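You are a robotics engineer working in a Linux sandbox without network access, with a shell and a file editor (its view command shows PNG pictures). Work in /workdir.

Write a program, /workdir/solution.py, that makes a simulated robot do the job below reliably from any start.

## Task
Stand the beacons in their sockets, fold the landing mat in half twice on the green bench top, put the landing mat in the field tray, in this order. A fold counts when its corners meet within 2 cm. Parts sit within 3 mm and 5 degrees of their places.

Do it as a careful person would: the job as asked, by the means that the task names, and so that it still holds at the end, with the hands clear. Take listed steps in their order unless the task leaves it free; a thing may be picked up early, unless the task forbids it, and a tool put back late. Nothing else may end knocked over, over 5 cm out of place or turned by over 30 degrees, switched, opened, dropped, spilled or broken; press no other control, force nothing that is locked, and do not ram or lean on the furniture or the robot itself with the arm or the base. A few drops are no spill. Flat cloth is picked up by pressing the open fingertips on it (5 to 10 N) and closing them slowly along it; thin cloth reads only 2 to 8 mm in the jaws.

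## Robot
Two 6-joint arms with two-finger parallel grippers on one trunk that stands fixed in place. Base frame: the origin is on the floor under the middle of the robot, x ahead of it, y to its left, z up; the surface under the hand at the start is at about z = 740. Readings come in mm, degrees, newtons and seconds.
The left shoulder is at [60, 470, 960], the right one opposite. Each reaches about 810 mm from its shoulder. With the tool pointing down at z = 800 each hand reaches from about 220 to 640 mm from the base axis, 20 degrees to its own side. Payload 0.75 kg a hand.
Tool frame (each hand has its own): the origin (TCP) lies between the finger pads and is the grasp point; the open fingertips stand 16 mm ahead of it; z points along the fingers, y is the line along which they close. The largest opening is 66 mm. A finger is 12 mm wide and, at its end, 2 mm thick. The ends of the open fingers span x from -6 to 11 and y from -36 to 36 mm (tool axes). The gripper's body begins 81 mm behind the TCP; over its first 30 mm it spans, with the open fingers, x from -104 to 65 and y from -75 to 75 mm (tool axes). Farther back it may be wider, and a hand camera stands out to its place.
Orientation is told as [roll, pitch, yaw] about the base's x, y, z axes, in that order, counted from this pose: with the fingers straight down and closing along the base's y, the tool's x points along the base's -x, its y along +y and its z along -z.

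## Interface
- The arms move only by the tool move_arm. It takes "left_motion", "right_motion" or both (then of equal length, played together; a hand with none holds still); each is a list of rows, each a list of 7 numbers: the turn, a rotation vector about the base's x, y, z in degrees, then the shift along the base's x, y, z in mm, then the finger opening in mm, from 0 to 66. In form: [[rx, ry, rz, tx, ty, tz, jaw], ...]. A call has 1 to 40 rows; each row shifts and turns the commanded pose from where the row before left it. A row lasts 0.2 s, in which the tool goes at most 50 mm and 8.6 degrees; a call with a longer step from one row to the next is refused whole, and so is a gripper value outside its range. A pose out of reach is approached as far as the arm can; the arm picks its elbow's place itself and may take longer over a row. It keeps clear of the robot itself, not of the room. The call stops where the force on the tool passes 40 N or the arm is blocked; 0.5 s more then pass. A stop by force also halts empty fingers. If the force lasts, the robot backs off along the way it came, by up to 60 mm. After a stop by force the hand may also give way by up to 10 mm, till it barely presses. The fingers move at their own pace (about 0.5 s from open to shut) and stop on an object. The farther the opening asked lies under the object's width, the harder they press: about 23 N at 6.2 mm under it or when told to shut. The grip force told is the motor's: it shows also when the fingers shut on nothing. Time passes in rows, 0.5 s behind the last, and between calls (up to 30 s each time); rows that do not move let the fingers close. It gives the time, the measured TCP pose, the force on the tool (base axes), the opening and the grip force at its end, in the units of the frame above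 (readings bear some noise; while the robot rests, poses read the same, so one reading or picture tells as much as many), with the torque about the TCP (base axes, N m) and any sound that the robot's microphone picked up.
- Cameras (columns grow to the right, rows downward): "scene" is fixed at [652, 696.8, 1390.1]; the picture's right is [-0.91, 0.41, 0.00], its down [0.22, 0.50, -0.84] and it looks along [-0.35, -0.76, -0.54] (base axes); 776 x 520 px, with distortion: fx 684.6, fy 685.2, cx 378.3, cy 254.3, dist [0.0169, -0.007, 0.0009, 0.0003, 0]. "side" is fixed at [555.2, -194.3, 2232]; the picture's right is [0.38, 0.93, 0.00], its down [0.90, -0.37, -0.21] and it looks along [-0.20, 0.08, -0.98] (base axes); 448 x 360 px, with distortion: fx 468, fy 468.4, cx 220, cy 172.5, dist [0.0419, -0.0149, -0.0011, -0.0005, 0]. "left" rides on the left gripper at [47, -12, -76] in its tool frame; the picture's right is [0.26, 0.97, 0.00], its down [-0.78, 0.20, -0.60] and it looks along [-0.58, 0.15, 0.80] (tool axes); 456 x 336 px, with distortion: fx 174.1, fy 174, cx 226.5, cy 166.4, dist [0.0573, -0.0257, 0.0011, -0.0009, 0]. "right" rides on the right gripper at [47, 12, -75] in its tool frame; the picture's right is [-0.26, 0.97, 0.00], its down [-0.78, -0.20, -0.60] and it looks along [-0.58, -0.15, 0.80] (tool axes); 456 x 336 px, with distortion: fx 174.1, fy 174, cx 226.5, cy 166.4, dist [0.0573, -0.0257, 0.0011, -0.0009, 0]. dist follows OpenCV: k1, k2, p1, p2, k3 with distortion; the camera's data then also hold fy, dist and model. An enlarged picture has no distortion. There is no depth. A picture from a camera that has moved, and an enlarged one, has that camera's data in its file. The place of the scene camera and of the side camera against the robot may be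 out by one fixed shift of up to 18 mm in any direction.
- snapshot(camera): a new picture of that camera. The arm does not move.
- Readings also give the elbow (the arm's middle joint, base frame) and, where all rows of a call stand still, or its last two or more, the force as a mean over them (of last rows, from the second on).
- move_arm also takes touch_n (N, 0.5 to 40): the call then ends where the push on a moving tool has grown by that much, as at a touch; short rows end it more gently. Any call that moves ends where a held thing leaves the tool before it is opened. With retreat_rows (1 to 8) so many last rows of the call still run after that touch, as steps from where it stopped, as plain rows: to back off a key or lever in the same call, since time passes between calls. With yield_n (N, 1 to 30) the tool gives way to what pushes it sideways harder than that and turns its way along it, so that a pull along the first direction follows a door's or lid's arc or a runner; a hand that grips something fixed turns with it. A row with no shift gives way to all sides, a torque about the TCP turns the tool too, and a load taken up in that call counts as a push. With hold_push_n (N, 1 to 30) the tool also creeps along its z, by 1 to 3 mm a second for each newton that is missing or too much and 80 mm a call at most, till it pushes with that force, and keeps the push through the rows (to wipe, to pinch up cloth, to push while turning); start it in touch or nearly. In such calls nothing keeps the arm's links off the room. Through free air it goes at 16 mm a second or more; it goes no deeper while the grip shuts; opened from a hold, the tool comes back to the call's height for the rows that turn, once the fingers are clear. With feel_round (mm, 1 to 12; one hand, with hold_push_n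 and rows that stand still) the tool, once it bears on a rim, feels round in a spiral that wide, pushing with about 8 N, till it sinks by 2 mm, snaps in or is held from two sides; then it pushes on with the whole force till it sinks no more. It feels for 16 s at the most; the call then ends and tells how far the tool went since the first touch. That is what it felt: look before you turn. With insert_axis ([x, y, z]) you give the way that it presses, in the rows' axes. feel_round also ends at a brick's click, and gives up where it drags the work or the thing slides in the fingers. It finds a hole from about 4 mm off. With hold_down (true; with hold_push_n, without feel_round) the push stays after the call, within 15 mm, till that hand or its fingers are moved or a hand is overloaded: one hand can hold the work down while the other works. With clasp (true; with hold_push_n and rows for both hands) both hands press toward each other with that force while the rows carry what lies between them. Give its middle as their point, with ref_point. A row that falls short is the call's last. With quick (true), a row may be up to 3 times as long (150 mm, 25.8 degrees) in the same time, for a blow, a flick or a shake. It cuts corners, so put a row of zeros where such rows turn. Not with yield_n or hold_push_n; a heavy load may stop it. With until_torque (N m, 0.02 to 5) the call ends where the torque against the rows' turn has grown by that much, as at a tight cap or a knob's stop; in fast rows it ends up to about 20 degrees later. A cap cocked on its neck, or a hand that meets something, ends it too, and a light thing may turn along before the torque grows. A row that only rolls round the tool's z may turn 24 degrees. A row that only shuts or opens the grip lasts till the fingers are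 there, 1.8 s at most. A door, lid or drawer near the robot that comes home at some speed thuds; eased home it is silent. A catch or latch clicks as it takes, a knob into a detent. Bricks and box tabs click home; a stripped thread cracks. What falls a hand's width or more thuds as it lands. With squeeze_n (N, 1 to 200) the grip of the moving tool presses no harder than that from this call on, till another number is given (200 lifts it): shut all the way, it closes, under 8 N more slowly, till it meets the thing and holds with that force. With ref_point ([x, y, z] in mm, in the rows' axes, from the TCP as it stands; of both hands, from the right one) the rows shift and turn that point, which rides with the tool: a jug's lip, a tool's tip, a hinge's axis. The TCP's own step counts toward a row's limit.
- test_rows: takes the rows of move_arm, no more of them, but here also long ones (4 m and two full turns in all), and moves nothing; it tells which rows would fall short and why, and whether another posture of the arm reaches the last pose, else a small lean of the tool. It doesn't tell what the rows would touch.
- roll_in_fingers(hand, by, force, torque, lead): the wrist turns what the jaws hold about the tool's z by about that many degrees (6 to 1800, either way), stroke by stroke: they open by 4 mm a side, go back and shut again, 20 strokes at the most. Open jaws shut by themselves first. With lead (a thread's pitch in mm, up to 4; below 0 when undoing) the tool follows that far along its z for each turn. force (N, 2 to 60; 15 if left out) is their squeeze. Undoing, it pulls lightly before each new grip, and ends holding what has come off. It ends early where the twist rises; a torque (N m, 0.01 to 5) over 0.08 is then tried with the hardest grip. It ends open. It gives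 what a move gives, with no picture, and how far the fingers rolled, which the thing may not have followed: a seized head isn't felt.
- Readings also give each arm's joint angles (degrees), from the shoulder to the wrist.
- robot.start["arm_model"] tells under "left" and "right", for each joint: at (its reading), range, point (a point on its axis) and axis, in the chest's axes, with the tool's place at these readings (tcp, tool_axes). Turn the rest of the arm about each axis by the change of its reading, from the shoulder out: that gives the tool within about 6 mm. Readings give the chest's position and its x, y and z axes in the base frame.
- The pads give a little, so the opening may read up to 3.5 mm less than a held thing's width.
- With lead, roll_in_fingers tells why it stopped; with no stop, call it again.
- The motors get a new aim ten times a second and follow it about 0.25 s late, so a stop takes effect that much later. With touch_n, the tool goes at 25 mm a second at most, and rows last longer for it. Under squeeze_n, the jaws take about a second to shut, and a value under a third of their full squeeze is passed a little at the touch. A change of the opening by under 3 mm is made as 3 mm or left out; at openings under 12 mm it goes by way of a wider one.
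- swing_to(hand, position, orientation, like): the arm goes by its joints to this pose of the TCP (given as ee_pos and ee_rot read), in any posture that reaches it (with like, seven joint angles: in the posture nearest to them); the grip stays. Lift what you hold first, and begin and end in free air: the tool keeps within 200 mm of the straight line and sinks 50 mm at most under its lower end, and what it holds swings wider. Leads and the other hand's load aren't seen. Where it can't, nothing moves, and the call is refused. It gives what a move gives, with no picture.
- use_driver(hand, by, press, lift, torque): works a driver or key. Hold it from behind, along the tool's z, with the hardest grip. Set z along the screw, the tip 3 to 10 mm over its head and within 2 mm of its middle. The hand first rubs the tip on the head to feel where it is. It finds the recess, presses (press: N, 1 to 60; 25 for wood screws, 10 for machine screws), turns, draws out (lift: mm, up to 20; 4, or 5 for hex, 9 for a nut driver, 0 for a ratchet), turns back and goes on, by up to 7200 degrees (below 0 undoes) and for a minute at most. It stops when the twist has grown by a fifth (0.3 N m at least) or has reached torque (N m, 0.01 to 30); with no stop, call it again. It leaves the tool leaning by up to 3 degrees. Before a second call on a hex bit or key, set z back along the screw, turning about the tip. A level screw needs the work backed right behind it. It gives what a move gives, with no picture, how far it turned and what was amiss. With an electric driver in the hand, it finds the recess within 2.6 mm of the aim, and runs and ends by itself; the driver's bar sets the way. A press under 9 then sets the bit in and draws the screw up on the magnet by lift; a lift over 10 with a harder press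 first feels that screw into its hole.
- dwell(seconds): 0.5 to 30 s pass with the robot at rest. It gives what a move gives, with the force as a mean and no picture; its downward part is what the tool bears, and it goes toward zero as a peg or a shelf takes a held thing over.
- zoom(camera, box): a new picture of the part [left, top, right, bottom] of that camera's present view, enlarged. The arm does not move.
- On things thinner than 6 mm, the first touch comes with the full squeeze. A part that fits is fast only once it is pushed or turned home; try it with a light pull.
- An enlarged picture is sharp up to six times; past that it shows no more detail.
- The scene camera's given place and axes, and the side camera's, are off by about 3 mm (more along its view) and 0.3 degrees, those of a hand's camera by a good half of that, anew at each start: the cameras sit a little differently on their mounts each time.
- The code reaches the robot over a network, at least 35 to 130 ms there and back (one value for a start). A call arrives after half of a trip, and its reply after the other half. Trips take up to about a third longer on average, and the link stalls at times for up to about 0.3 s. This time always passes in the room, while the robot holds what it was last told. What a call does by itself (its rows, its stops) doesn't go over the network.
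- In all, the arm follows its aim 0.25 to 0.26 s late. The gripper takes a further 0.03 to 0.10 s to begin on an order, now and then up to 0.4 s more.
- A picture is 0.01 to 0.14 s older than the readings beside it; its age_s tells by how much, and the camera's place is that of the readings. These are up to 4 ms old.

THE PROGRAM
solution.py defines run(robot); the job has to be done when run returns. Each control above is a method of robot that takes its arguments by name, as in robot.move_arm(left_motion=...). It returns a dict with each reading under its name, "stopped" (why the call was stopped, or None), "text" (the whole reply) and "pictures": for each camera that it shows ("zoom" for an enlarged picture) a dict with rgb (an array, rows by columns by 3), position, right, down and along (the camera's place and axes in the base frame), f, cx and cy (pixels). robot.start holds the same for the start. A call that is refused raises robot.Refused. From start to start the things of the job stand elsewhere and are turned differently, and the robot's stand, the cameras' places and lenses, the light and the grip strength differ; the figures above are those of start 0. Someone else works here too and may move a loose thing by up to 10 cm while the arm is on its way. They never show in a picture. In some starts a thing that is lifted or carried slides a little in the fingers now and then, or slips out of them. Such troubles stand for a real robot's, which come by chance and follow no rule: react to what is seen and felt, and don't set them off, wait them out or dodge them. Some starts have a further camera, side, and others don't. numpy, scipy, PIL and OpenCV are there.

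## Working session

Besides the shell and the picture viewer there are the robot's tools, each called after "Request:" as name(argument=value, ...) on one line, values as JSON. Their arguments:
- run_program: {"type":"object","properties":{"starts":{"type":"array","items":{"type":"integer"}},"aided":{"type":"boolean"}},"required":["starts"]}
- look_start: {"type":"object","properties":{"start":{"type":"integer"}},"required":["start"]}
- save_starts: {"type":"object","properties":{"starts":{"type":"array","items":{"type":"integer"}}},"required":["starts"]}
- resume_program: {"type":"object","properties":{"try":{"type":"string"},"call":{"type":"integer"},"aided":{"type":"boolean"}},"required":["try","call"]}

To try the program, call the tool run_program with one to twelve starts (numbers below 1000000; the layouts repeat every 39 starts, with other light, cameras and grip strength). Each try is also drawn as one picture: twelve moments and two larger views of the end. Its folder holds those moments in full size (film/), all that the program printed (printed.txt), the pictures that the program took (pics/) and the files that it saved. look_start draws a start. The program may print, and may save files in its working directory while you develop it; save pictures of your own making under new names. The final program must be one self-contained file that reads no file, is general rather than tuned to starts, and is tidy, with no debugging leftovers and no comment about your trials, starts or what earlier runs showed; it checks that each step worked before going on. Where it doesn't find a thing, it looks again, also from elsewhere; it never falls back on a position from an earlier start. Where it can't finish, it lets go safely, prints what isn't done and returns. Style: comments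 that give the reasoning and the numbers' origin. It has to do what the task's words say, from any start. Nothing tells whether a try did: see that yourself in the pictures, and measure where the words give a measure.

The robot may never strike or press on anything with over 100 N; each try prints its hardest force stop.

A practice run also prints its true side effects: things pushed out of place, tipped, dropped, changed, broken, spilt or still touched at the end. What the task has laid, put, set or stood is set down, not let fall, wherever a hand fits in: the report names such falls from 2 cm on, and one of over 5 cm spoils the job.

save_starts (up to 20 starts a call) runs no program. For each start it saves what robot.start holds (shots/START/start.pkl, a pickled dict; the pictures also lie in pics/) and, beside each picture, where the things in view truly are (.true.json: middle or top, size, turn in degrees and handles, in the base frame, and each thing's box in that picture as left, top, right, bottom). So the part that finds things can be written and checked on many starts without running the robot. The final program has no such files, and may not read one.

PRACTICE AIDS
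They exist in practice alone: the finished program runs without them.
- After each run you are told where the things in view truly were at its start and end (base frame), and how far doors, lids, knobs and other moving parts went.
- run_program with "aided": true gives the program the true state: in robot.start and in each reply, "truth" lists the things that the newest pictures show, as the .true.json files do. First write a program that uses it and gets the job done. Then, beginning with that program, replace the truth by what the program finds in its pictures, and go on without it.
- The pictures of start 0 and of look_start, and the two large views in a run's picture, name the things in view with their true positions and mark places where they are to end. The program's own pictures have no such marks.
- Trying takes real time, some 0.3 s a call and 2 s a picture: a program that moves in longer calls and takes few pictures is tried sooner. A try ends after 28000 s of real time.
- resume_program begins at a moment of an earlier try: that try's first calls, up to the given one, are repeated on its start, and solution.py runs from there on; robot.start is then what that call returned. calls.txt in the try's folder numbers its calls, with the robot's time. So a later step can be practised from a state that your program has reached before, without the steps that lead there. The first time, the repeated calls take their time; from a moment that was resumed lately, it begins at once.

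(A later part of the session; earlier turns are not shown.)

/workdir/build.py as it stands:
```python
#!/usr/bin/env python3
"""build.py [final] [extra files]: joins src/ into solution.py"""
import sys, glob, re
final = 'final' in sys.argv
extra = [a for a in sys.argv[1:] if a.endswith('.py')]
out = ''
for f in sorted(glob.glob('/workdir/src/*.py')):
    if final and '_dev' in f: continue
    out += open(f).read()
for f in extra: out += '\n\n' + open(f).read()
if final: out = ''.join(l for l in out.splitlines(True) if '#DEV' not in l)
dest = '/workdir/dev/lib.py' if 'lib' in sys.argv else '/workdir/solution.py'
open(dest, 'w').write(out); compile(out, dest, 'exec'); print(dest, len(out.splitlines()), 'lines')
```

```bash
cd /workdir && cat src/20_vision.py src/22_kit.py
```

```text
# ---------------------------------------------------------------- pictures

GREEN, ORANGE, YELLOW, AMBER = range(4)   # bench, mat, sockets, beacon domes


class View:
    """A picture with its camera. `blind` marks pixels that show the robot itself."""

    def __init__(self, picture, name=""):
        self.name = name
        self.rgb = np.asarray(picture["rgb"])
        self.eye = np.array(picture["position"], float)
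        self.axes = np.array([picture["right"], picture["down"], picture["along"]], float)
        self.f = np.array([picture["f"], picture.get("fy", picture["f"])], float)
        self.centre = np.array([picture["cx"], picture["cy"]], float)
        self.dist = np.array(picture.get("dist", np.zeros(5)), float)
        self.size = np.array(self.rgb.shape[1::-1])
        self.blind = np.zeros(self.rgb.shape[:2], bool)

    def correct(self, R, shift, pivot):
        """Turn the camera about `pivot` and shift it."""
        self.eye = pivot + shift + R @ (self.eye - pivot)
        self.axes = self.axes @ R.T

    def project(self, points):
        q = (np.asarray(points, float) - self.eye) @ self.axes.T
        x, y = (q[..., k] / np.maximum(q[..., 2], 1e-3) for k in (0, 1))
        k1, k2, p1, p2, k3 = self.dist
        r = np.minimum(x * x + y * y, 3.0)    # the lens model folds back outside the picture
        gain = 1 + r * (k1 + r * (k2 + r * k3))
        uv = np.stack([x * gain + 2 * p1 * x * y + p2 * (r + 2 * x * x),
                       y * gain + p1 * (r + 2 * y * y) + 2 * p2 * x * y], -1) * self.f + self.centre
        return np.where((q[..., 2:] > 5) & (np.abs(x) + np.abs(y) < 6)[..., None], uv, -1e4)

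    def rays(self, uv):
        K = np.array([[self.f[0], 0, self.centre[0]], [0, self.f[1], self.centre[1]], [0, 0, 1]])
        flat = cv2.undistortPoints(np.array(uv, float).reshape(-1, 1, 2), K, self.dist).reshape(-1, 2)
        return np.c_[flat, np.ones(len(flat))] @ self.axes

    def on_plane(self, uv, z=BENCH):
        d = self.rays(uv)
        return self.eye + d * ((z - self.eye[2]) / np.minimum(d[:, 2], -1e-3))[:, None]

    def inside(self, uv, margin=2):
        return ((uv >= margin) & (uv <= self.size - 1 - margin)).all(-1)

    def sees(self, points):
        uv = self.project(points)
        return self.inside(uv) & (self.sample(self.blind, uv) == 0)

    @staticmethod
    def sample(image, uv):
        uv = np.asarray(uv, np.float32)
        grid = uv.reshape(len(uv), -1, 2)
        got = cv2.remap(np.asarray(image, np.float32), grid[..., 0], grid[..., 1], cv2.INTER_LINEAR,
                        borderMode=cv2.BORDER_REPLICATE)
        return got.reshape(uv.shape[:-1] + image.shape[2:])

    @cached_property
    def smooth(self):
        return balanced(cv2.GaussianBlur(self.rgb.astype(np.float32), (0, 0), 0.8))

    @cached_property
    def masks(self):
        return colour_masks(self.smooth)

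    @cached_property
    def levels(self):
        """For each colour a measure that is linear in the pixel, so its steepest step is the edge."""
        r, g, b = np.moveaxis(self.smooth, 2, 0)
        return [2 * g - r - b, r - g, (r + g) / 2 - b, r - b]

    def edges_along(self, colour, uv, normal, reach):
        """From each pixel, the distance along its normal to the nearest place where the colour
        ends (nan where there is none within reach)."""
        t = np.arange(-reach - 3, reach + 4.0)
        line = uv[:, None] + normal[:, None] * t[:, None]
        level, there = self.sample(self.levels[colour], line), self.sample(self.masks[colour], line) > 0.5
        bad = (self.sample(self.blind, line) > 0) | ~self.inside(line, 1)
        step = level[:, :-2] - level[:, 2:]
        before, here, after = step[:, 1:-3], step[:, 2:-2], step[:, 3:-1]
        ok = ((here >= before) & (here > after) & (here > np.maximum(0.2 * level[:, :-6], 4))
              & (there[:, :-6] | there[:, 1:-5]) & ~(there[:, 5:-1] & there[:, 6:]) & ~bad[:, :-6] & ~bad[:, 6:])
        offset = t[3:-3] + 0.5 * (before - after) / np.minimum(before + after - 2 * here, -1e-6)
        best = np.where(ok, np.abs(offset), np.inf).argmin(1)
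        rows = np.arange(len(uv))
        return np.where(ok[rows, best], offset[rows, best], np.nan)


def log_ratios(rgb):
    """u = log(green / red) and v = log(green / blue), which brightness leaves alone, and the brightness."""
    r, g, b = np.moveaxis(np.asarray(rgb, np.float32) + 8, -1, 0)
    return np.log(g / r), np.log(g / b), np.maximum(r, g)


def balanced(rgb):
    """The picture without its camera's colour cast. A cast moves all colours along u + v = 0, and
    the bench, at (0.30, 0.14) in neutral light, shows by how much."""
    u, v, top = log_ratios(rgb[::4, ::4])
    bench = (u + v > 0.27) & (u > 0) & (v > -0.2) & (v < 0.5) & (top > 42)
    cast = np.median((u - v)[bench]) / 2 - 0.08 if bench.mean() > 0.03 else 0.0
    return rgb * np.exp([cast, 0.0, -cast], dtype=np.float32)


def colour_masks(rgb):
    """Colour classes: the bench lies at u + v = 0.44, the mat at (-0.75, 0.65), the domes at
    u = -0.44 and the sockets at u = -0.2, both with v over 0.7."""
    u, v, top = log_ratios(rgb)
    return [(u + v > 0.27) & (u > 0.08) & (v > -0.1) & (v < 0.4) & (top > 42),
            (u < -0.42) & (v > 0.25) & (v < -1.45 * u) & (top > 75),
            (u > -0.33) & (u < 0) & (v > 0.5) & (top > 55),
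            (u <= -0.29) & (v > 0.5) & (v > -1.55 * u) & (top > 48)]


def finger_shadow(view, pose, opening):
    """Pixels of a hand's picture that its own fingers cover: hulls of the tapering fingers, with
    a margin for the camera's mount."""
    mask = np.zeros(view.rgb.shape[:2], np.uint8)
    hull = np.array([(x, y, z) for xs, ys, z in (((-7, 8), (-1, 3), 17), ((-14, 19), (-1, 27), -45),
                                                 ((-14, 19), (-1, 27), -80)) for x in xs for y in ys], float)
    for sign in (-1, 1):
        points = (hull + [0, opening / 2, 0]) * [1, sign, 1]
        q = (points @ pose.R.T + pose.p - view.eye) @ view.axes.T
        uv = q[:, :2] / np.maximum(q[:, 2:], 4) * view.f + view.centre
        cv2.fillConvexPoly(mask, cv2.convexHull(np.clip(uv, -5e3, 5e3).astype(np.int32)), 1)
    return cv2.dilate(mask, np.ones((9, 9), np.uint8)) > 0


def arm_shadow(view, balls):
    """Pixels whose sight of the bench the arms or the stand cut off (worked out on a coarse grid)."""
    w, h = view.size
    u, v = np.meshgrid(np.arange(2, w, 4.0), np.arange(2, h, 4.0))
    cut = hidden(view.eye, view.on_plane(np.c_[u.ravel(), v.ravel()]), balls).reshape(u.shape)
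    return cv2.resize(cut.astype(np.uint8), (int(w), int(h)), interpolation=cv2.INTER_NEAREST) > 0


# A mark is a point on an edge where a colour ends: x, y, foot and top height of the wall that it
# belongs to (equal for flat edges), the normal (x, y) out of the colour, and the colour.

def edge_marks(view, colour, spacing=5.0):
    """Marks for the edges of a colour in a picture, taken to lie on the bench."""
    mask = cv2.morphologyEx(view.masks[colour].astype(np.uint8), cv2.MORPH_OPEN, np.ones((3, 3), np.uint8))
    rims = [c[:, 0].astype(float) for c in cv2.findContours(mask, cv2.RETR_LIST, cv2.CHAIN_APPROX_NONE)[0]
            if len(c) > 60]
    if not rims:
        return np.zeros((0, 7))
    uv = np.vstack(rims)
    run = np.vstack([np.roll(c, -3, 0) - np.roll(c, 3, 0) for c in rims])
    straight = norm(run) > 5
    uv, normal = uv[straight], left_of(run[straight]) / norm(run[straight])[:, None]
    offset = view.edges_along(colour, uv, normal, 3)
    found = np.isfinite(offset)
    if not found.any():
        return np.zeros((0, 7))
    uv, normal = uv[found] + normal[found] * offset[found, None], normal[found]
    points = view.on_plane(uv, BENCH + 0.5)
    outward = left_of((view.on_plane(uv + left_of(normal), BENCH + 0.5) - points)[:, :2])
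    outward *= np.sign((outward * (view.on_plane(uv + normal, BENCH + 0.5) - points)[:, :2]).sum(1))[:, None]
    marks = np.c_[points, points[:, 2], outward / np.maximum(norm(outward), 1e-9)[:, None], np.full(len(uv), colour)]
    return marks[np.unique(np.round(marks[:, :2] / spacing), axis=0, return_index=True)[1]]


def marks_in_picture(view, marks):
    """The marks' points as the camera sees them (a wall's foot where its face shows, else its
    top), their pixels, their normals in the picture and the pixels per mm across them."""
    outward = np.c_[marks[:, 4:6], np.zeros(len(marks))]
    facing = ((view.eye[:2] - marks[:, :2]) * outward[:, :2]).sum(1) > 0
    points = np.c_[marks[:, :2], np.where(facing == (marks[:, 6] != GREEN), marks[:, 2], marks[:, 3])]
    uv = view.project(points)
    normal = left_of(view.project(points + np.cross(UP, outward)) - uv)
    normal /= np.maximum(norm(normal), 1e-9)[:, None]
    scale = (normal * (view.project(points + outward) - uv)).sum(1)
    return points, uv, normal * np.sign(scale)[:, None], np.abs(scale)


class Fit(NamedTuple):
    """A camera's correction (turn vector, shift), its standard errors, and which marks were in
    sight and which of those were met."""
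    turn: np.ndarray
    shift: np.ndarray
    spread: np.ndarray
    in_sight: np.ndarray
    met: np.ndarray


def locate(view, marks, pivot, doubt, reaches=(30, 24, 16, 10, 6, 4, 4), slack=1.0, first=(0, 0, 0)):
    """The correction of a view's camera that lays the marks on the picture's edges. `doubt` holds
    the prior errors of the turn and of the shift; `slack` is how far (mm) a good mark may be off."""
    view.masks, view.levels     # worked out once, before the view is copied
    start, x = copy.copy(view), np.r_[first, np.zeros(3)]
    prior = np.diag(1 / np.concatenate([np.broadcast_to(d, 3) for d in doubt])**2.0)
    information = prior

    def moved(by):
        other = copy.copy(start)
        other.correct(turn(by[:3]), by[3:], pivot)
        return other

    for reach in reaches:
        points, uv, normal, scale = marks_in_picture(moved(x), marks)
        in_sight = view.inside(uv, 4) & (view.sample(view.blind, uv) == 0)
        offset = np.full(len(marks), np.nan)
        for colour in np.unique(marks[in_sight, 6]).astype(int):
            some = in_sight & (marks[:, 6] == colour)
            offset[some] = view.edges_along(colour, uv[some], normal[some], reach)
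        met = np.isfinite(offset)
        if met.sum() < 10:
            met[:] = False
            break
        points, normal, goal = points[met], normal[met], (uv + normal * offset[:, None])[met]
        noise = np.hypot(0.5, slack * scale[met])
        for _ in range(4):
            now = moved(x).project(points)
            miss = ((goal - now) * normal).sum(1)
            J = np.stack([((moved(x + d).project(points) - now) * normal).sum(1) / 0.05 for d in 0.05 * np.eye(6)], 1)
            # Geman-McClure weights drop raised cloth and wrong matches; neighbouring marks err
            # alike, so each counts as a tenth of a measurement.
            weight = 0.1 / noise**2 / (1 + (miss / np.maximum(noise, reach / 6))**2)**2
            information = J.T @ (J * weight[:, None]) + prior
            x = x + np.linalg.solve(information, J.T @ (weight * miss) - prior @ x)
        met[met] = np.abs(miss) < 2 * noise
    return Fit(x[:3], x[3:], np.sqrt(np.diag(np.linalg.inv(information))), in_sight, met)


class Plan:
    """The bench seen from straight above at 1 mm a pixel, pieced together from views; the first
    view that shows a place paints it."""

    def __init__(self, views, low, high, z=BENCH + 1):
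        self.low = np.floor(low)
        x, y = np.meshgrid(*(np.arange(a, b) for a, b in zip(self.low, high)))
        points = np.dstack([x, y, np.full(x.shape, z)])
        self.rgb, self.known = np.zeros(points.shape, np.float32), np.zeros(x.shape, bool)
        for view in views:
            uv = view.project(points)
            new = view.inside(uv) & (view.sample(view.blind, uv) == 0) & ~self.known
            self.rgb[new] = view.sample(view.smooth, uv)[new]
            self.known |= new
        self.masks = [mask & self.known for mask in colour_masks(self.rgb)]

    def at(self, image, xy):
        return View.sample(image, np.asarray(xy) - self.low)


def disc(radius):
    return cv2.getStructuringElement(cv2.MORPH_ELLIPSE, (2 * radius + 1, 2 * radius + 1))


def morph(mask, operation, radius):
    return cv2.morphologyEx(mask.astype(np.uint8), operation, disc(radius)) > 0


# ---------------------------------------------------------------- bench, beacons and tray in pictures

# Sizes measured in enlarged pictures.
BEACON_RADIUS, BEACON_HEIGHT, DOME_RADIUS, DOME_FOOT = 18.0, 59.0, 17.15, 28.0
SOCKET_PITCH, SOCKET_BORE, SOCKET_OUTSIDE = 72.0, 19.0, 23.0
TRAY_FLOOR, SOCKET_TOP, TRAY_RIM = BENCH + 4, BENCH + 19, BENCH + 28
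TRAY_INSIDE, TRAY_WALL, SOCKETS_TO_MIDDLE = 240.0, 6.0, 153.0


def circle(count):
    return way(np.arange(count) * 360.0 / count).T


def lathe(profile):
    """Points on a round body, from (radius, height) pairs."""
    return np.vstack([np.c_[radius * circle(48), np.full(48, height)] for radius, height in profile])


DOME = lathe([(DOME_RADIUS, DOME_FOOT)] + [way(a) * DOME_RADIUS + [0, BEACON_HEIGHT - DOME_RADIUS]
                                           for a in range(0, 91, 10)])
BEACON = np.vstack([DOME, lathe([(BEACON_RADIUS, 0), (BEACON_RADIUS, DOME_FOOT)])])
DOME_MIDDLE = 43.0   # height above the foot that the middle of the dome's silhouette stands for
GRIP_HEIGHT = 37.0   # of the TCP above the foot: the fingertips end 6 mm above a socket's rim


def blobs(mask, least):
    """Convex hulls of a mask's patches (which closes highlights and bores), with areas and middles."""
    found = []
    for rim in cv2.findContours(mask.astype(np.uint8), cv2.RETR_EXTERNAL, cv2.CHAIN_APPROX_SIMPLE)[0]:
        moments = cv2.moments(cv2.convexHull(rim))
        if moments["m00"] >= least:
            found.append((moments["m00"], np.array([moments["m10"], moments["m01"]]) / moments["m00"]))
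    return found


def silhouette(view, points):
    return cv2.convexHull(view.project(points).astype(np.float32))


def shadow_of(view, points, margin=3):
    mask = np.zeros(view.blind.shape, np.uint8)
    cv2.fillConvexPoly(mask, np.round(silhouette(view, points)).astype(np.int32), 1)
    return morph(mask, cv2.MORPH_DILATE, margin)


def bench_marks(view):
    """Marks on the bench's own edges: those green edges that lie on the hull of all green."""
    count, labels, stats, _ = cv2.connectedComponentsWithStats(
        morph(view.masks[GREEN], cv2.MORPH_OPEN, 2).astype(np.uint8))
    large = [k for k in range(1, count) if stats[k, cv2.CC_STAT_AREA] > 0.02 * labels.size]
    marks = edge_marks(view, GREEN, 12.0)
    if not large or not len(marks):
        return marks[:0]
    rim = cv2.convexHull(np.argwhere(np.isin(labels, large))[:, ::-1].astype(np.float32))
    hull = view.on_plane(rim[:, 0])[:, :2].astype(np.float32)
    depth = lambda xy: np.array([cv2.pointPolygonTest(hull, tuple(map(float, p)), True) for p in xy])
    here, inside = depth(marks[:, :2]), depth(marks[:, :2] - 20 * marks[:, 4:6])
    return marks[(np.abs(here) < 7) & (inside - here > 18)]


def find_domes(view):
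    """Where on the bench beacons would stand to show the amber patches of a picture."""
    places = []
    for area, uv in blobs(morph(view.masks[AMBER] & ~view.blind, cv2.MORPH_OPEN, 1), 12):
        foot = view.on_plane(uv, BENCH + DOME_MIDDLE)[0] - DOME_MIDDLE * UP
        if foot[0] > STAND_FRONT and norm(foot) < 1400:
            share = area / max(cv2.contourArea(silhouette(view, foot + DOME)), 1)
            if 0.35 < share < 2.2:
                places.append(foot)
    return places


def fit_dome(view, foot, height_doubt):
    """The foot of an upright beacon, from its dome's outline; None if the outline doesn't match.
    One picture tells the height only by the dome's size, so it is tied to the guess."""
    view = copy.copy(view)
    view.blind = np.zeros_like(view.blind)      # a held dome stands in front of the fingers
    normals, guess = circle(36), np.array(foot, float)
    foot, prior = guess.copy(), np.diag(1 / np.array([30.0, 30.0, height_doubt])**2)
    for reach in (16, 10, 6, 4, 3):
        points = foot + DOME[(view.project(foot + DOME) @ normals.T).argmax(0)]
        uv = view.project(points)
        offset = view.edges_along(AMBER, uv, normals, reach)
        met = np.isfinite(offset)
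        if met.sum() < 10:
            return None
        J = np.stack([((view.project(points + d) - uv) * normals).sum(1) for d in np.eye(3)], 1)[met]
        weight = 1 / (1 + (offset[met] / max(1.0, reach / 3))**2)**2
        foot += np.linalg.solve(J.T @ (J * weight[:, None]) + prior,
                                J.T @ (weight * offset[met]) - prior @ (foot - guess))
    log_dome(view, foot, uv[met] + normals[met] * offset[met, None], offset[met])  #DEV
    return foot if (np.abs(offset[met]) < 1.5).sum() >= max(10, 0.7 * met.sum()) else None


def find_lying(view, near, tray):
    """The point GRIP_HEIGHT along a fallen beacon's axis and the level direction toward its dome;
    None if no beacon lies near there. Seen from above, only a fallen one shows its black base."""
    floor = TRAY_FLOOR if tray.covers(near) else BENCH
    ignored = np.any([view.blind] + [shadow_of(view, wall, 1) for wall in tray.walls()], axis=0)
    domes = [view.on_plane(uv, floor + BEACON_RADIUS)[0]
             for _, uv in blobs(morph(view.masks[AMBER] & ~view.blind, cv2.MORPH_OPEN, 1), 60)]
    dome = min(domes, key=lambda p: norm((p - near)[:2]), default=None)
    if dome is None or norm((dome - near)[:2]) > 60:
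        return None
    ways = circle(72)

    def pixels(alongs, acrosses):
        xy = np.stack([dome[:2] + a * ways + b * left_of(ways) for a in alongs for b in acrosses], 1)
        return view.project(np.dstack([xy, np.full(xy.shape[:2], dome[2])]))

    def darkness(uv):
        """The base is grey-black, with little over half the light of the tray's floor; shadows
        on the bench stay green."""
        u, v, light = log_ratios(view.sample(view.smooth, uv))
        dark = np.clip((0.9 - light / usual) / 0.25, 0, 1) * (np.abs(u + v) < 0.25)
        return (dark * (view.sample(ignored, uv) == 0)).mean(1)

    usual = np.percentile(log_ratios(view.sample(view.smooth, pixels([36], [0])))[2], 65)
    base = darkness(pixels((22, 28, 34, 39), (-13, -5, 5, 13)))
    # Other dark things go on sideways; and the dome is square where the base joins it.
    score = (base - 0.5 * darkness(pixels((24, 34), (-26, 26)))
             + 0.5 * view.sample(view.masks[AMBER], pixels((8, 11, 14), (-14, 14))).mean(1))
    score = cv2.blur(np.tile(score, 3), (1, 5))[72:144, 0]
    say('  lying? %.2f %.2f' % (base[score.argmax()], score.max()))  #DEV
    if base[score.argmax()] < 0.5:
        return None
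    weight = np.clip(score - 0.7 * score.max(), 0, None) * (ways @ ways[score.argmax()] > 0.5)
    axis = -unit(weight @ ways)
    return dome - (DOME_MIDDLE - GRIP_HEIGHT) * at_height(axis, 0), axis


class Tray(NamedTuple):
    """The middle socket's place and the level direction from it into the tray."""
    origin: np.ndarray
    ahead: np.ndarray

    @property
    def sockets(self):
        return [at_height(self.origin + k * SOCKET_PITCH * left_of(self.ahead), TRAY_FLOOR) for k in (-1, 0, 1)]

    @property
    def middle(self):
        return self.origin + SOCKETS_TO_MIDDLE * self.ahead

    def covers(self, xy, margin=0.0):
        d = np.asarray(xy)[..., :2] - self.middle
        along, across, half = d @ self.ahead, d @ left_of(self.ahead), TRAY_INSIDE / 2 + TRAY_WALL + margin
        return (np.abs(across) < half) & (along < half) & (along > -half - 54)

    def walls(self):
        half = TRAY_INSIDE / 2
        return [np.array([at_height(self.middle + far * out + along * left_of(out), z) for far in (half, half + TRAY_WALL)
                          for along in (-half, half) for z in (BENCH, TRAY_RIM)])
                for out in (self.ahead, -self.ahead, left_of(self.ahead), -left_of(self.ahead))]

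    def marks(self):
        """The rings' outer and inner walls, and the three outer walls that stand on the bench."""
        rows = [[*(socket[:2] + radius * out), TRAY_FLOOR, SOCKET_TOP, *(sense * out), YELLOW]
                for socket in self.sockets for radius, sense in ((SOCKET_OUTSIDE, 1), (SOCKET_BORE, -1))
                for out in circle(20)]
        rows += [[*(self.middle + (TRAY_INSIDE / 2 + TRAY_WALL) * out + along * left_of(out)), BENCH, TRAY_RIM, *-out, GREEN]
                 for out in (self.ahead, left_of(self.ahead), -left_of(self.ahead)) for along in range(-110, 111, 11)]
        return np.array(rows)


def find_tray(view, low, high):
    """The tray, roughly, by the row of three yellow rings that fits the plan best."""
    plan = Plan([view], low, high, SOCKET_TOP - 2)
    r, g, b = np.moveaxis(plan.rgb, 2, 0)
    yellow = np.clip((np.minimum(r, g) - b) / (np.maximum(r, g) + 10), 0, 0.35)
    ring, around = np.zeros((2, 71, 71), np.float32)
    cv2.circle(ring, (35, 35), int((SOCKET_BORE + SOCKET_OUTSIDE) / 2), 1, 3)
    cv2.circle(around, (35, 35), int(SOCKET_OUTSIDE) + 7, 1, 3)
    score = cv2.GaussianBlur(cv2.filter2D(yellow, -1, ring / ring.sum() - around / around.sum()), (0, 0), 1.5)
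    best, tray = 0.04, None       # clean rings score 0.15 to 0.3, the mat's print under 0.03
    for ahead in way(np.arange(-70.0, 71)).T:
        ends = [cv2.warpAffine(score, np.c_[np.eye(2), k * SOCKET_PITCH * left_of(ahead)], score.shape[::-1])
                for k in (-1, 1)]
        row = (np.min([score, *ends], axis=0) + np.mean([score, *ends], axis=0)) / 2
        row[np.min([score, *ends], axis=0) < 0.02] = 0
        if row.max() > best:
            best, tray = row.max(), Tray(plan.low + np.unravel_index(row.argmax(), row.shape)[::-1], ahead)
    say('  tray score %.2f' % best)  #DEV
    return tray


def fit_tray(view, tray):
    """The tray's place on the bench that lays its marks on the picture's edges, or None. The
    camera is fitted to the tray, and the tray is then moved the opposite way."""
    fit = locate(view, tray.marks(), at_height(tray.origin, BENCH), ((1e-3, 1e-3, 3.0), (6.0, 6.0, 1e-3)), (6, 4, 3, 3))
    if fit.met.sum() < max(30, 0.3 * fit.in_sight.sum()):
        return None
    back = turn(-fit.turn)[:2, :2]
    return Tray(tray.origin - back @ fit.shift[:2], back @ tray.ahead)
```

```bash
cd /workdir && ./build.py lib && cat dev/kv.py && python3 dev/kv.py 4 380 0 $(for s in 1 17 3 6 7 20 11 14 16 19 24 33; do ls runs/042_start$s/k*_F2.pkl; done) && cp view/a.png view/f2_side.png && python3 dev/kv.py 4 380 1 $(for s in 1 17 3 6 7 20 11 14 16 19 24 33; do ls runs/042_start$s/k*_F2.pkl; done) && cp view/a.png view/f2_scene.png
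```

```text
/workdir/dev/lib.py 1692 lines
#!/usr/bin/env python3
"""kv.py ncols width view_index pkl... -> view/a.png (view_index may be a comma list; pN = plan of view N)"""
import sys, pickle, cv2, numpy as np, os
exec(open('/workdir/dev/lib.py').read())
def load(f):
    d = pickle.load(open(f, 'rb')); vs = []
    for w in d['views']:
        v = View.__new__(View); v.__dict__.update(w); vs.append(v)
    d['views'] = vs; return d
if __name__ == '__main__':
    nc, w, idx = int(sys.argv[1]), int(sys.argv[2]), sys.argv[3].split(','); ims = []
    for f in sys.argv[4:]:
        d = load(f)
        for i in idx:
            if i[0] == 'p':
                v = d['views'][int(i[1:])]; o = d['own'][:, :2]; c = (o.min(0) + o.max(0)) / 2; h = np.array([max(130, np.ptp(o[:, 0]) / 2 + 50), max(130, np.ptp(o[:, 1]) / 2 + 40)])
                if 'fold1' in f: c[0] += 70
                if 'fold2' in f or 'gath' in f or 'end' in f: c += [60, -60]
                P = Plan([v], c - h, c + h); im = np.clip(P.rgb, 0, 255).astype(np.uint8)
                for k, p in enumerate(o): cv2.circle(im, tuple(int(x) for x in p - P.low), 2, [(0, 0, 255), (0, 255, 255), (255, 0, 255), (255, 255, 0)][k], -1)
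                im = np.ascontiguousarray(im.transpose(1, 0, 2)[::-1, ::-1])
            else: im = d['views'][int(i)].rgb
            im = cv2.resize(im[..., ::-1], (w, int(im.shape[0] * w / im.shape[1])), interpolation=cv2.INTER_AREA if w < im.shape[1] else cv2.INTER_CUBIC)
            cv2.putText(im, f.split('/')[-2].split('start')[-1] + ' ' + os.path.basename(f)[:-4], (3, 14), 0, 0.45, (0, 255, 255), 1); ims.append(im)
    H = max(i.shape[0] for i in ims); ims = [np.pad(i, ((0, H - i.shape[0]), (0, 0), (0, 0))) for i in ims]
    while len(ims) % nc: ims.append(np.zeros_like(ims[0]))
    cv2.imwrite('/workdir/view/a.png', np.vstack([np.hstack(ims[r:r + nc]) for r in range(0, len(ims), nc)]))
```

View /workdir/view/f2_scene.png

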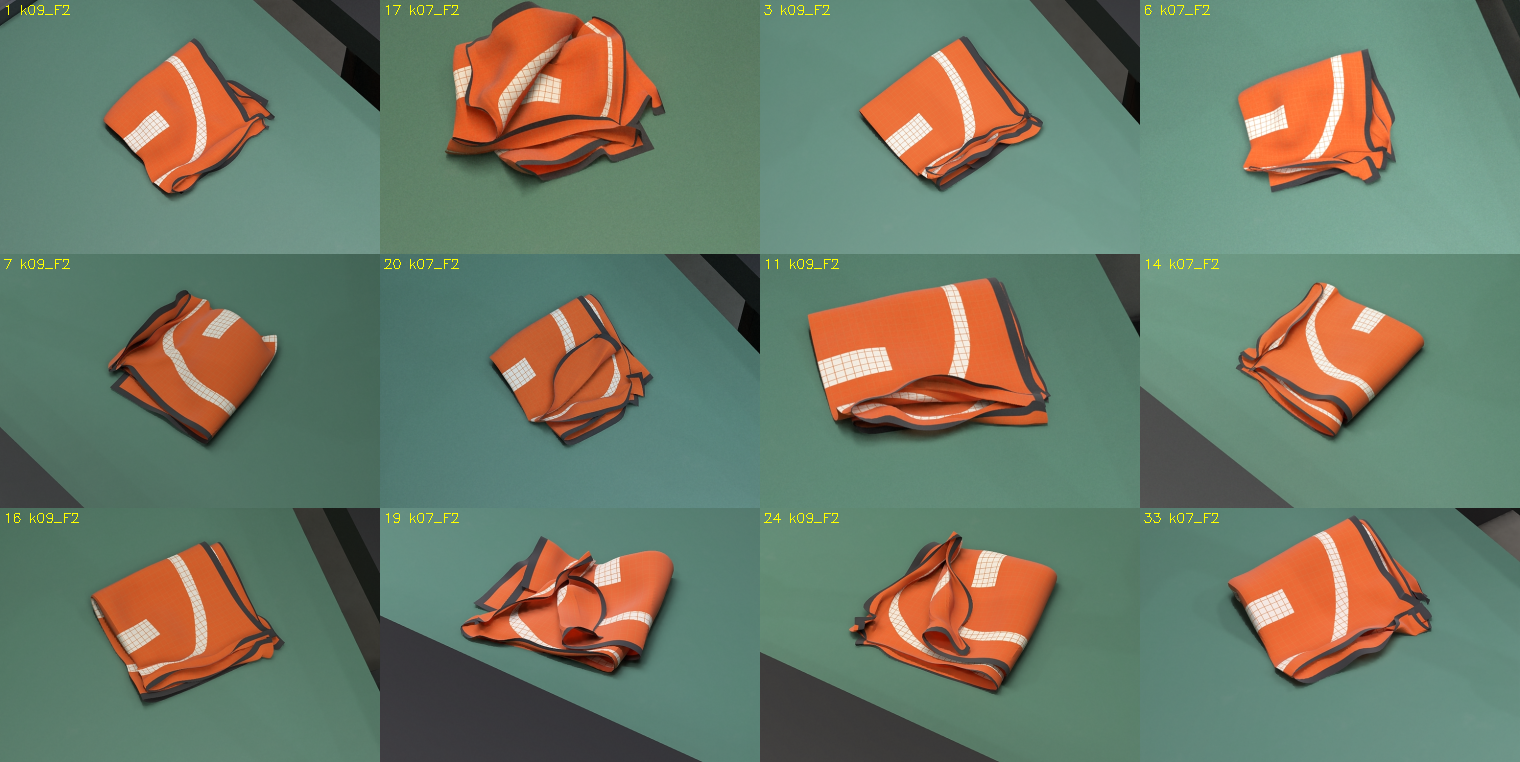

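View /workdir/view/f2_side.png

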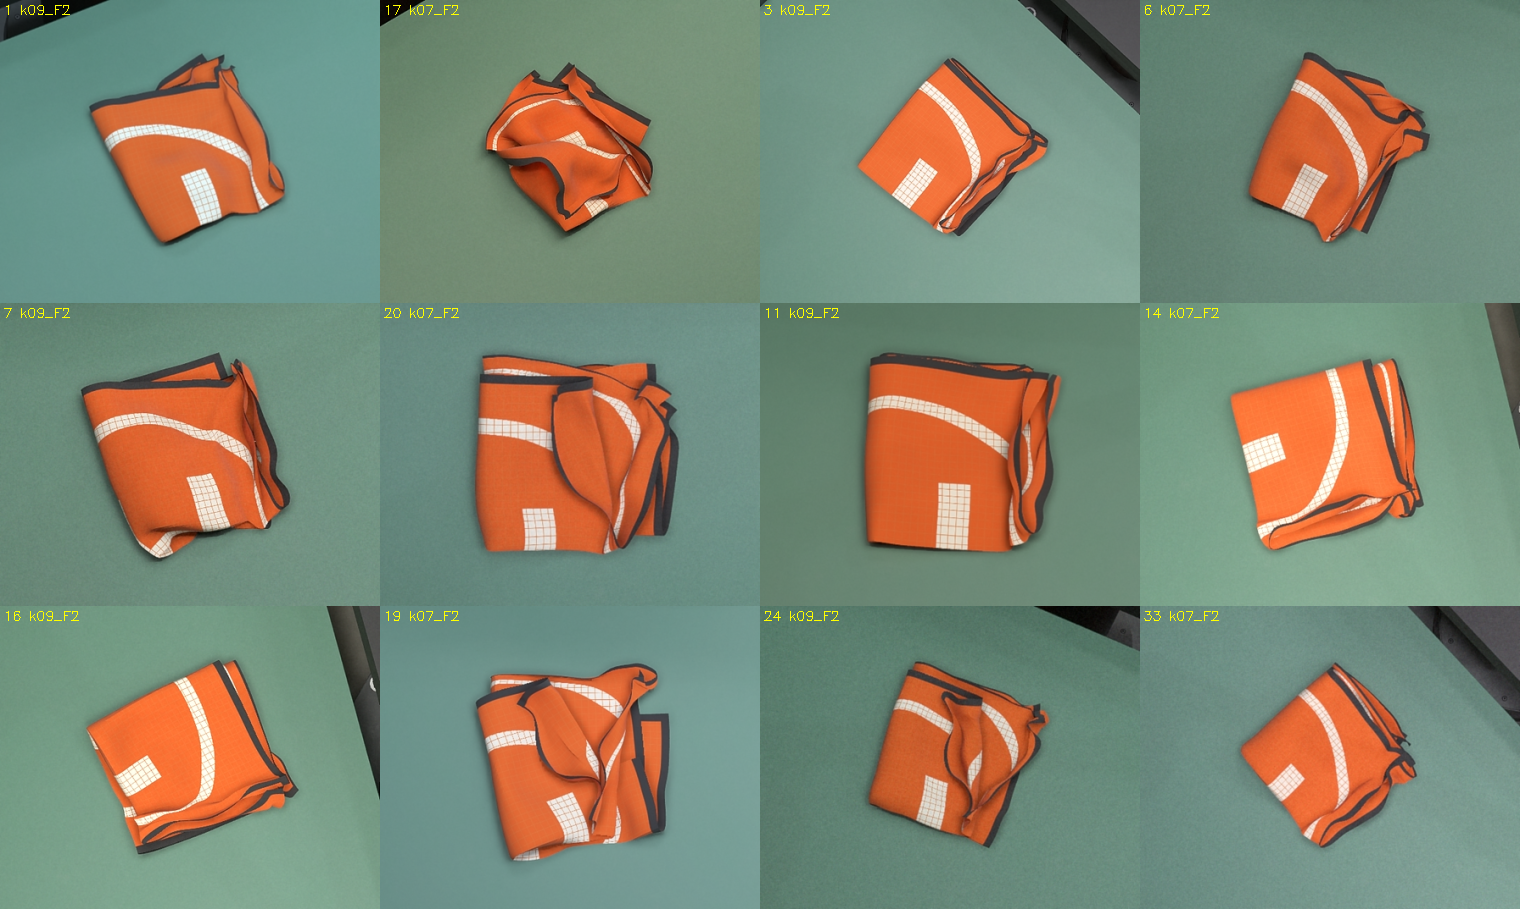

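```bash
cd /workdir && for s in 17 20 19 24 1 3 6 7 11 14 16 33; do echo "== $s $(grep -h '^VAR' runs/042_start$s/log.txt)"; awk '/^F2 holds/{f=1} f&&/LEVEL left/{print} f&&/  DOWN/{print p2; print; getline; print; exit} {p2=p1; p1=$0}' runs/042_start$s/log.txt | cut -c1-330; done
```

```text
== 17 VAR brush=False anchor=True sjaws=56.0 sanchor=True
  LEVEL left z 3.7 off -5.5 [(1.3, 26), (0.6, 22), (0.0, -5), (-0.6, -58), (-0.6, -54)]
  LEVEL right z -0.5 off 2.8 [(3.0, 22), (2.1, 17), (1.4, 18), (0.9, -7), (0.8, -31)]
  DOWN [[6, 313, 1], [-32, -27, 1], [-30, -21, 0], [0, 320, 0]] tips [344, -92, 0] spread 348
 188 t=208 l [337.2,-61.3,752.9] [-0.9,-37.4,-4.7] F[1,-7,12] o1.8 g19 | r [461.2,-57.6,756.2] [0.8,-0.7,-4.5] F[-9,-10,10] o2.0 g11 hold_push_n  
== 20 VAR brush=False anchor=True sjaws=56.0 sanchor=True
  LEVEL left z 3.8 off -2.2 [(2.9, 32), (2.3, 14), (1.9, 19), (1.1, 15), (0.6, 6), (-0.5, -61)]
  LEVEL right z -2.5 off 3.1 [(3.0, 19), (2.8, 18), (2.1, 18), (1.8, -30), (1.8, -20), (1.8, -21)]
  DOWN [[67, 310, 8], [-34, -18, 4], [-22, -21, 0], [76, 298, 0]] tips [334, -40, 0] spread 344
 242 t=231 l [335.8,-11.3,754.0] [-1.4,-29.5,-12.8] F[2,-8,12] o1.9 g20 | r [454.4,-20.1,756.6] [2.1,-0.8,-13.1] F[9,9,13] o1.9 g20 hold_push_n  
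== 19 VAR brush=False anchor=True sjaws=44.0 sanchor=False
  LEVEL left z 12.6 off -0.3 [(1.2, 23), (1.0, 23), (0.1, 25), (-0.2, 23), (-0.8, 21), (-1.3, -8), (-2.0, -49)]
  LEVEL right z 2.3 off 1.1 [(3.0, 21), (2.4, 14), (1.7, 18), (1.1, 19), (0.6, -30), (0.6, -9), (0.6, -16)]
  DOWN [[-3, 325, 7], [-21, -29, 0], [-21, -26, 0], [-11, 322, 11]] tips [339, -89, 0] spread 355
 213 t=210 l [329.8,-58.3,751.2] [-3.6,-42.5,2.2] F[2,-8,11] o1.8 g23 | r [461.8,-51.1,756.3] [0.9,-0.7,0.2] F[5,4,13] o1.8 g23 hold_push_n  
== 24 VAR brush=True anchor=False sjaws=44.0 sanchor=True
  LEVEL left z 8.1 off 0.5 [(1.4, 31), (1.0, 26), (0.6, 21), (0.0, 30), (-0.5, 25), (-0.7, 20), (-1.4, -46)]
  LEVEL right z 2.3 off 3.1 [(3.0, 17), (2.2, 23), (1.6, 12), (1.1, -5), (0.9, -29), (1.0, -22), (1.0, -25)]
  DOWN [[0, 319, 8], [-22, -23, 1], [-22, -23, 0], [-2, 316, 7]] tips [326, -94, 0] spread 343
 197 t=213 l [321.1,-91.9,752.8] [-3.2,-41.1,1.1] F[0,-3,10] o2.1 g20 | r [448.8,-84.1,756.7] [1.3,-0.9,-1.6] F[-7,-5,9] o2.1 g20 hold_push_n  
== 1 VAR brush=True anchor=True sjaws=56.0 sanchor=False
  LEVEL left z 0.3 off -3.3 [(2.2, 19), (1.6, 15), (0.7, 7), (0.4, -4), (-0.5, -73), (-0.6, -75)]
  LEVEL right z -5.9 off 1.5 [(2.9, 17), (2.2, 16), (1.8, 17), (1.2, 15), (0.5, 12), (0.1, -33)]
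  DOWN [[26, 304, 10], [-18, -22, 2], [-23, -21, 0], [19, 302, 7]] tips [329, -77, 0] spread 329
  TEXT 11 rows: right hand out of reach, approached as far as the arm can: row 9 (row 9: joint 2 at its end (1 is at the shoulder); short by 6.0 mm and 0.0 degrees) / left joints allow a turn about the tool's z of: [240.0, -100.0] / right joints allow a turn about the tool's z of: [120.0, -220.0]
== 3 VAR brush=True anchor=False sjaws=56.0 sanchor=True
  LEVEL left z 7.4 off -3.5 [(2.0, 14), (1.5, 8), (0.9, 12), (0.4, 13), (-0.3, -47)]
  LEVEL right z 3.8 off 2.3 [(2.8, 19), (2.3, 18), (1.7, 6), (1.3, -41), (1.3, -18)]
  DOWN [[21, 307, 1], [-17, -28, 1], [-27, -30, 0], [17, 317, 0]] tips [309, -107, 0] spread 349
 198 t=206 l [302.9,-104.7,752.8] [-0.8,-41.4,-5.7] F[-2,10,11] o2.0 g20 | r [431.3,-118.5,756.6] [2.0,-0.8,-6.3] F[1,2,10] o2.0 g20 hold_push_n  
== 6 VAR brush=False anchor=False sjaws=56.0 sanchor=False
  LEVEL left z 4.1 off -6.5 [(1.1, 19), (0.6, -32), (0.6, -34), (0.6, -27), (0.5, -26)]
  LEVEL right z 3.6 off 1.4 [(2.7, 17), (1.8, 17), (1.5, 22), (0.8, -9), (0.6, -21)]
  DOWN [[14, 281, 1], [-37, -19, 10], [-36, -28, 0], [34, 269, 0]] tips [346, -81, 0] spread 313
 220 t=232 l [341.3,-79.2,754.9] [0.5,-21.7,-8.8] F[-4,12,9] o2.2 g19 | r [451.6,-87.2,755.8] [1.2,15.9,-8.2] F[-4,-2,9] o1.9 g18 hold_push_n  
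== 7 VAR brush=True anchor=True sjaws=56.0 sanchor=True
  LEVEL left z -2.5 off -4.0 [(2.1, -69), (3.1, 5), (2.3, -40), (2.1, -67), (2.1, -68), (2.1, -56), (2.1, -62)]
  LEVEL right z 0.3 off 2.8 [(2.7, 21), (2.2, 6), (2.2, 34), (1.3, 19), (0.8, 21), (0.3, -6), (0.1, -35)]
  DOWN [[-19, 295, 1], [-15, -41, 0], [0, -50, 0], [-46, 285, 1]] tips [349, -66, 0] spread 345
 205 t=214 l [338.4,-41.6,754.1] [1.3,-38.0,1.2] F[-1,-2,11] o1.9 g20 | r [462.0,-46.5,756.8] [0.1,-1.6,2.6] F[0,-1,10] o1.9 g20 hold_push_n  
== 11 VAR brush=True anchor=False sjaws=44.0 sanchor=False
  LEVEL left z 5.6 off -5.4 [(1.6, 34), (1.1, 16), (0.5, 5), (-0.2, -66), (-0.2, -46)]
  LEVEL right z -0.4 off 1.5 [(2.7, 25), (1.7, 22), (1.1, 19), (0.7, 13), (0.3, -35)]
  DOWN [[-4, 325, 2], [-15, -16, 1], [-22, -25, 0], [-8, 323, 0]] tips [316, -96, 0] spread 351
 203 t=201 l [313.9,-95.6,754.4] [-0.8,-29.9,-1.5] F[3,-14,12] o2.1 g19 | r [434.5,-92.0,756.2] [0.7,-1.0,-2.1] F[4,4,11] o2.1 g20 hold_push_n  
== 14 VAR brush=False anchor=False sjaws=44.0 sanchor=True
  LEVEL left z 5.4 off 1.0 [(2.1, 12), (1.8, 3), (1.4, 5), (0.7, 9), (0.3, 5), (-0.7, -55)]
  LEVEL right z -0.8 off 2.1 [(2.7, 18), (2.4, 17), (1.8, 24), (1.0, -4), (0.9, -27), (0.9, -6)]
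  DOWN [[-9, 310, 0], [-17, -19, 1], [-25, -31, 0], [1, 307, 1]] tips [326, -89, 0] spread 341
 195 t=185 l [322.4,-89.5,754.6] [-1.9,-28.8,-2.1] F[-3,15,10] o1.9 g17 | r [436.9,-92.9,756.5] [1.3,7.0,-3.1] F[0,2,11] o1.9 g18 hold_push_n  
== 16 VAR brush=True anchor=True sjaws=44.0 sanchor=True
  LEVEL left z 5.4 off -4.4 [(1.9, 18), (1.5, 7), (1.1, 5), (-0.1, -65)]
  LEVEL right z 3.1 off 3.0 [(2.5, 28), (2.1, 20), (1.3, 19), (1.0, -35)]
  DOWN [[-30, 321, 9], [-20, -28, 0], [-23, -26, 0], [-21, 325, 0]] tips [337, -91, 0] spread 353
 196 t=191 l [330.2,-62.9,752.8] [-1.0,-37.7,1.1] F[1,-8,13] o2.1 g20 | r [451.2,-53.1,756.4] [1.3,-1.3,0.8] F[-1,-4,12] o1.9 g21 hold_push_n  
== 33 VAR brush=False anchor=False sjaws=44.0 sanchor=True
  LEVEL left z 2.5 off -2.3 [(2.3, 13), (1.7, 22), (1.1, 20), (0.5, 14), (0.6, 14), (-0.1, 17), (-0.9, -64)]
  LEVEL right z 1.0 off 2.8 [(2.7, 29), (2.0, 24), (1.2, 19), (0.9, -14), (0.7, -21), (0.7, -23), (0.7, -35)]
  DOWN [[-6, 317, 0], [-21, -26, 2], [-25, -21, 0], [-13, 312, 0]] tips [331, -89, 0] spread 344
 198 t=205 l [325.4,-88.0,752.4] [-2.2,-41.2,0.2] F[0,-3,13] o2.2 g23 | r [442.2,-83.0,756.3] [0.9,-1.2,-0.8] F[-4,-2,10] o1.9 g23 hold_push_n  
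```

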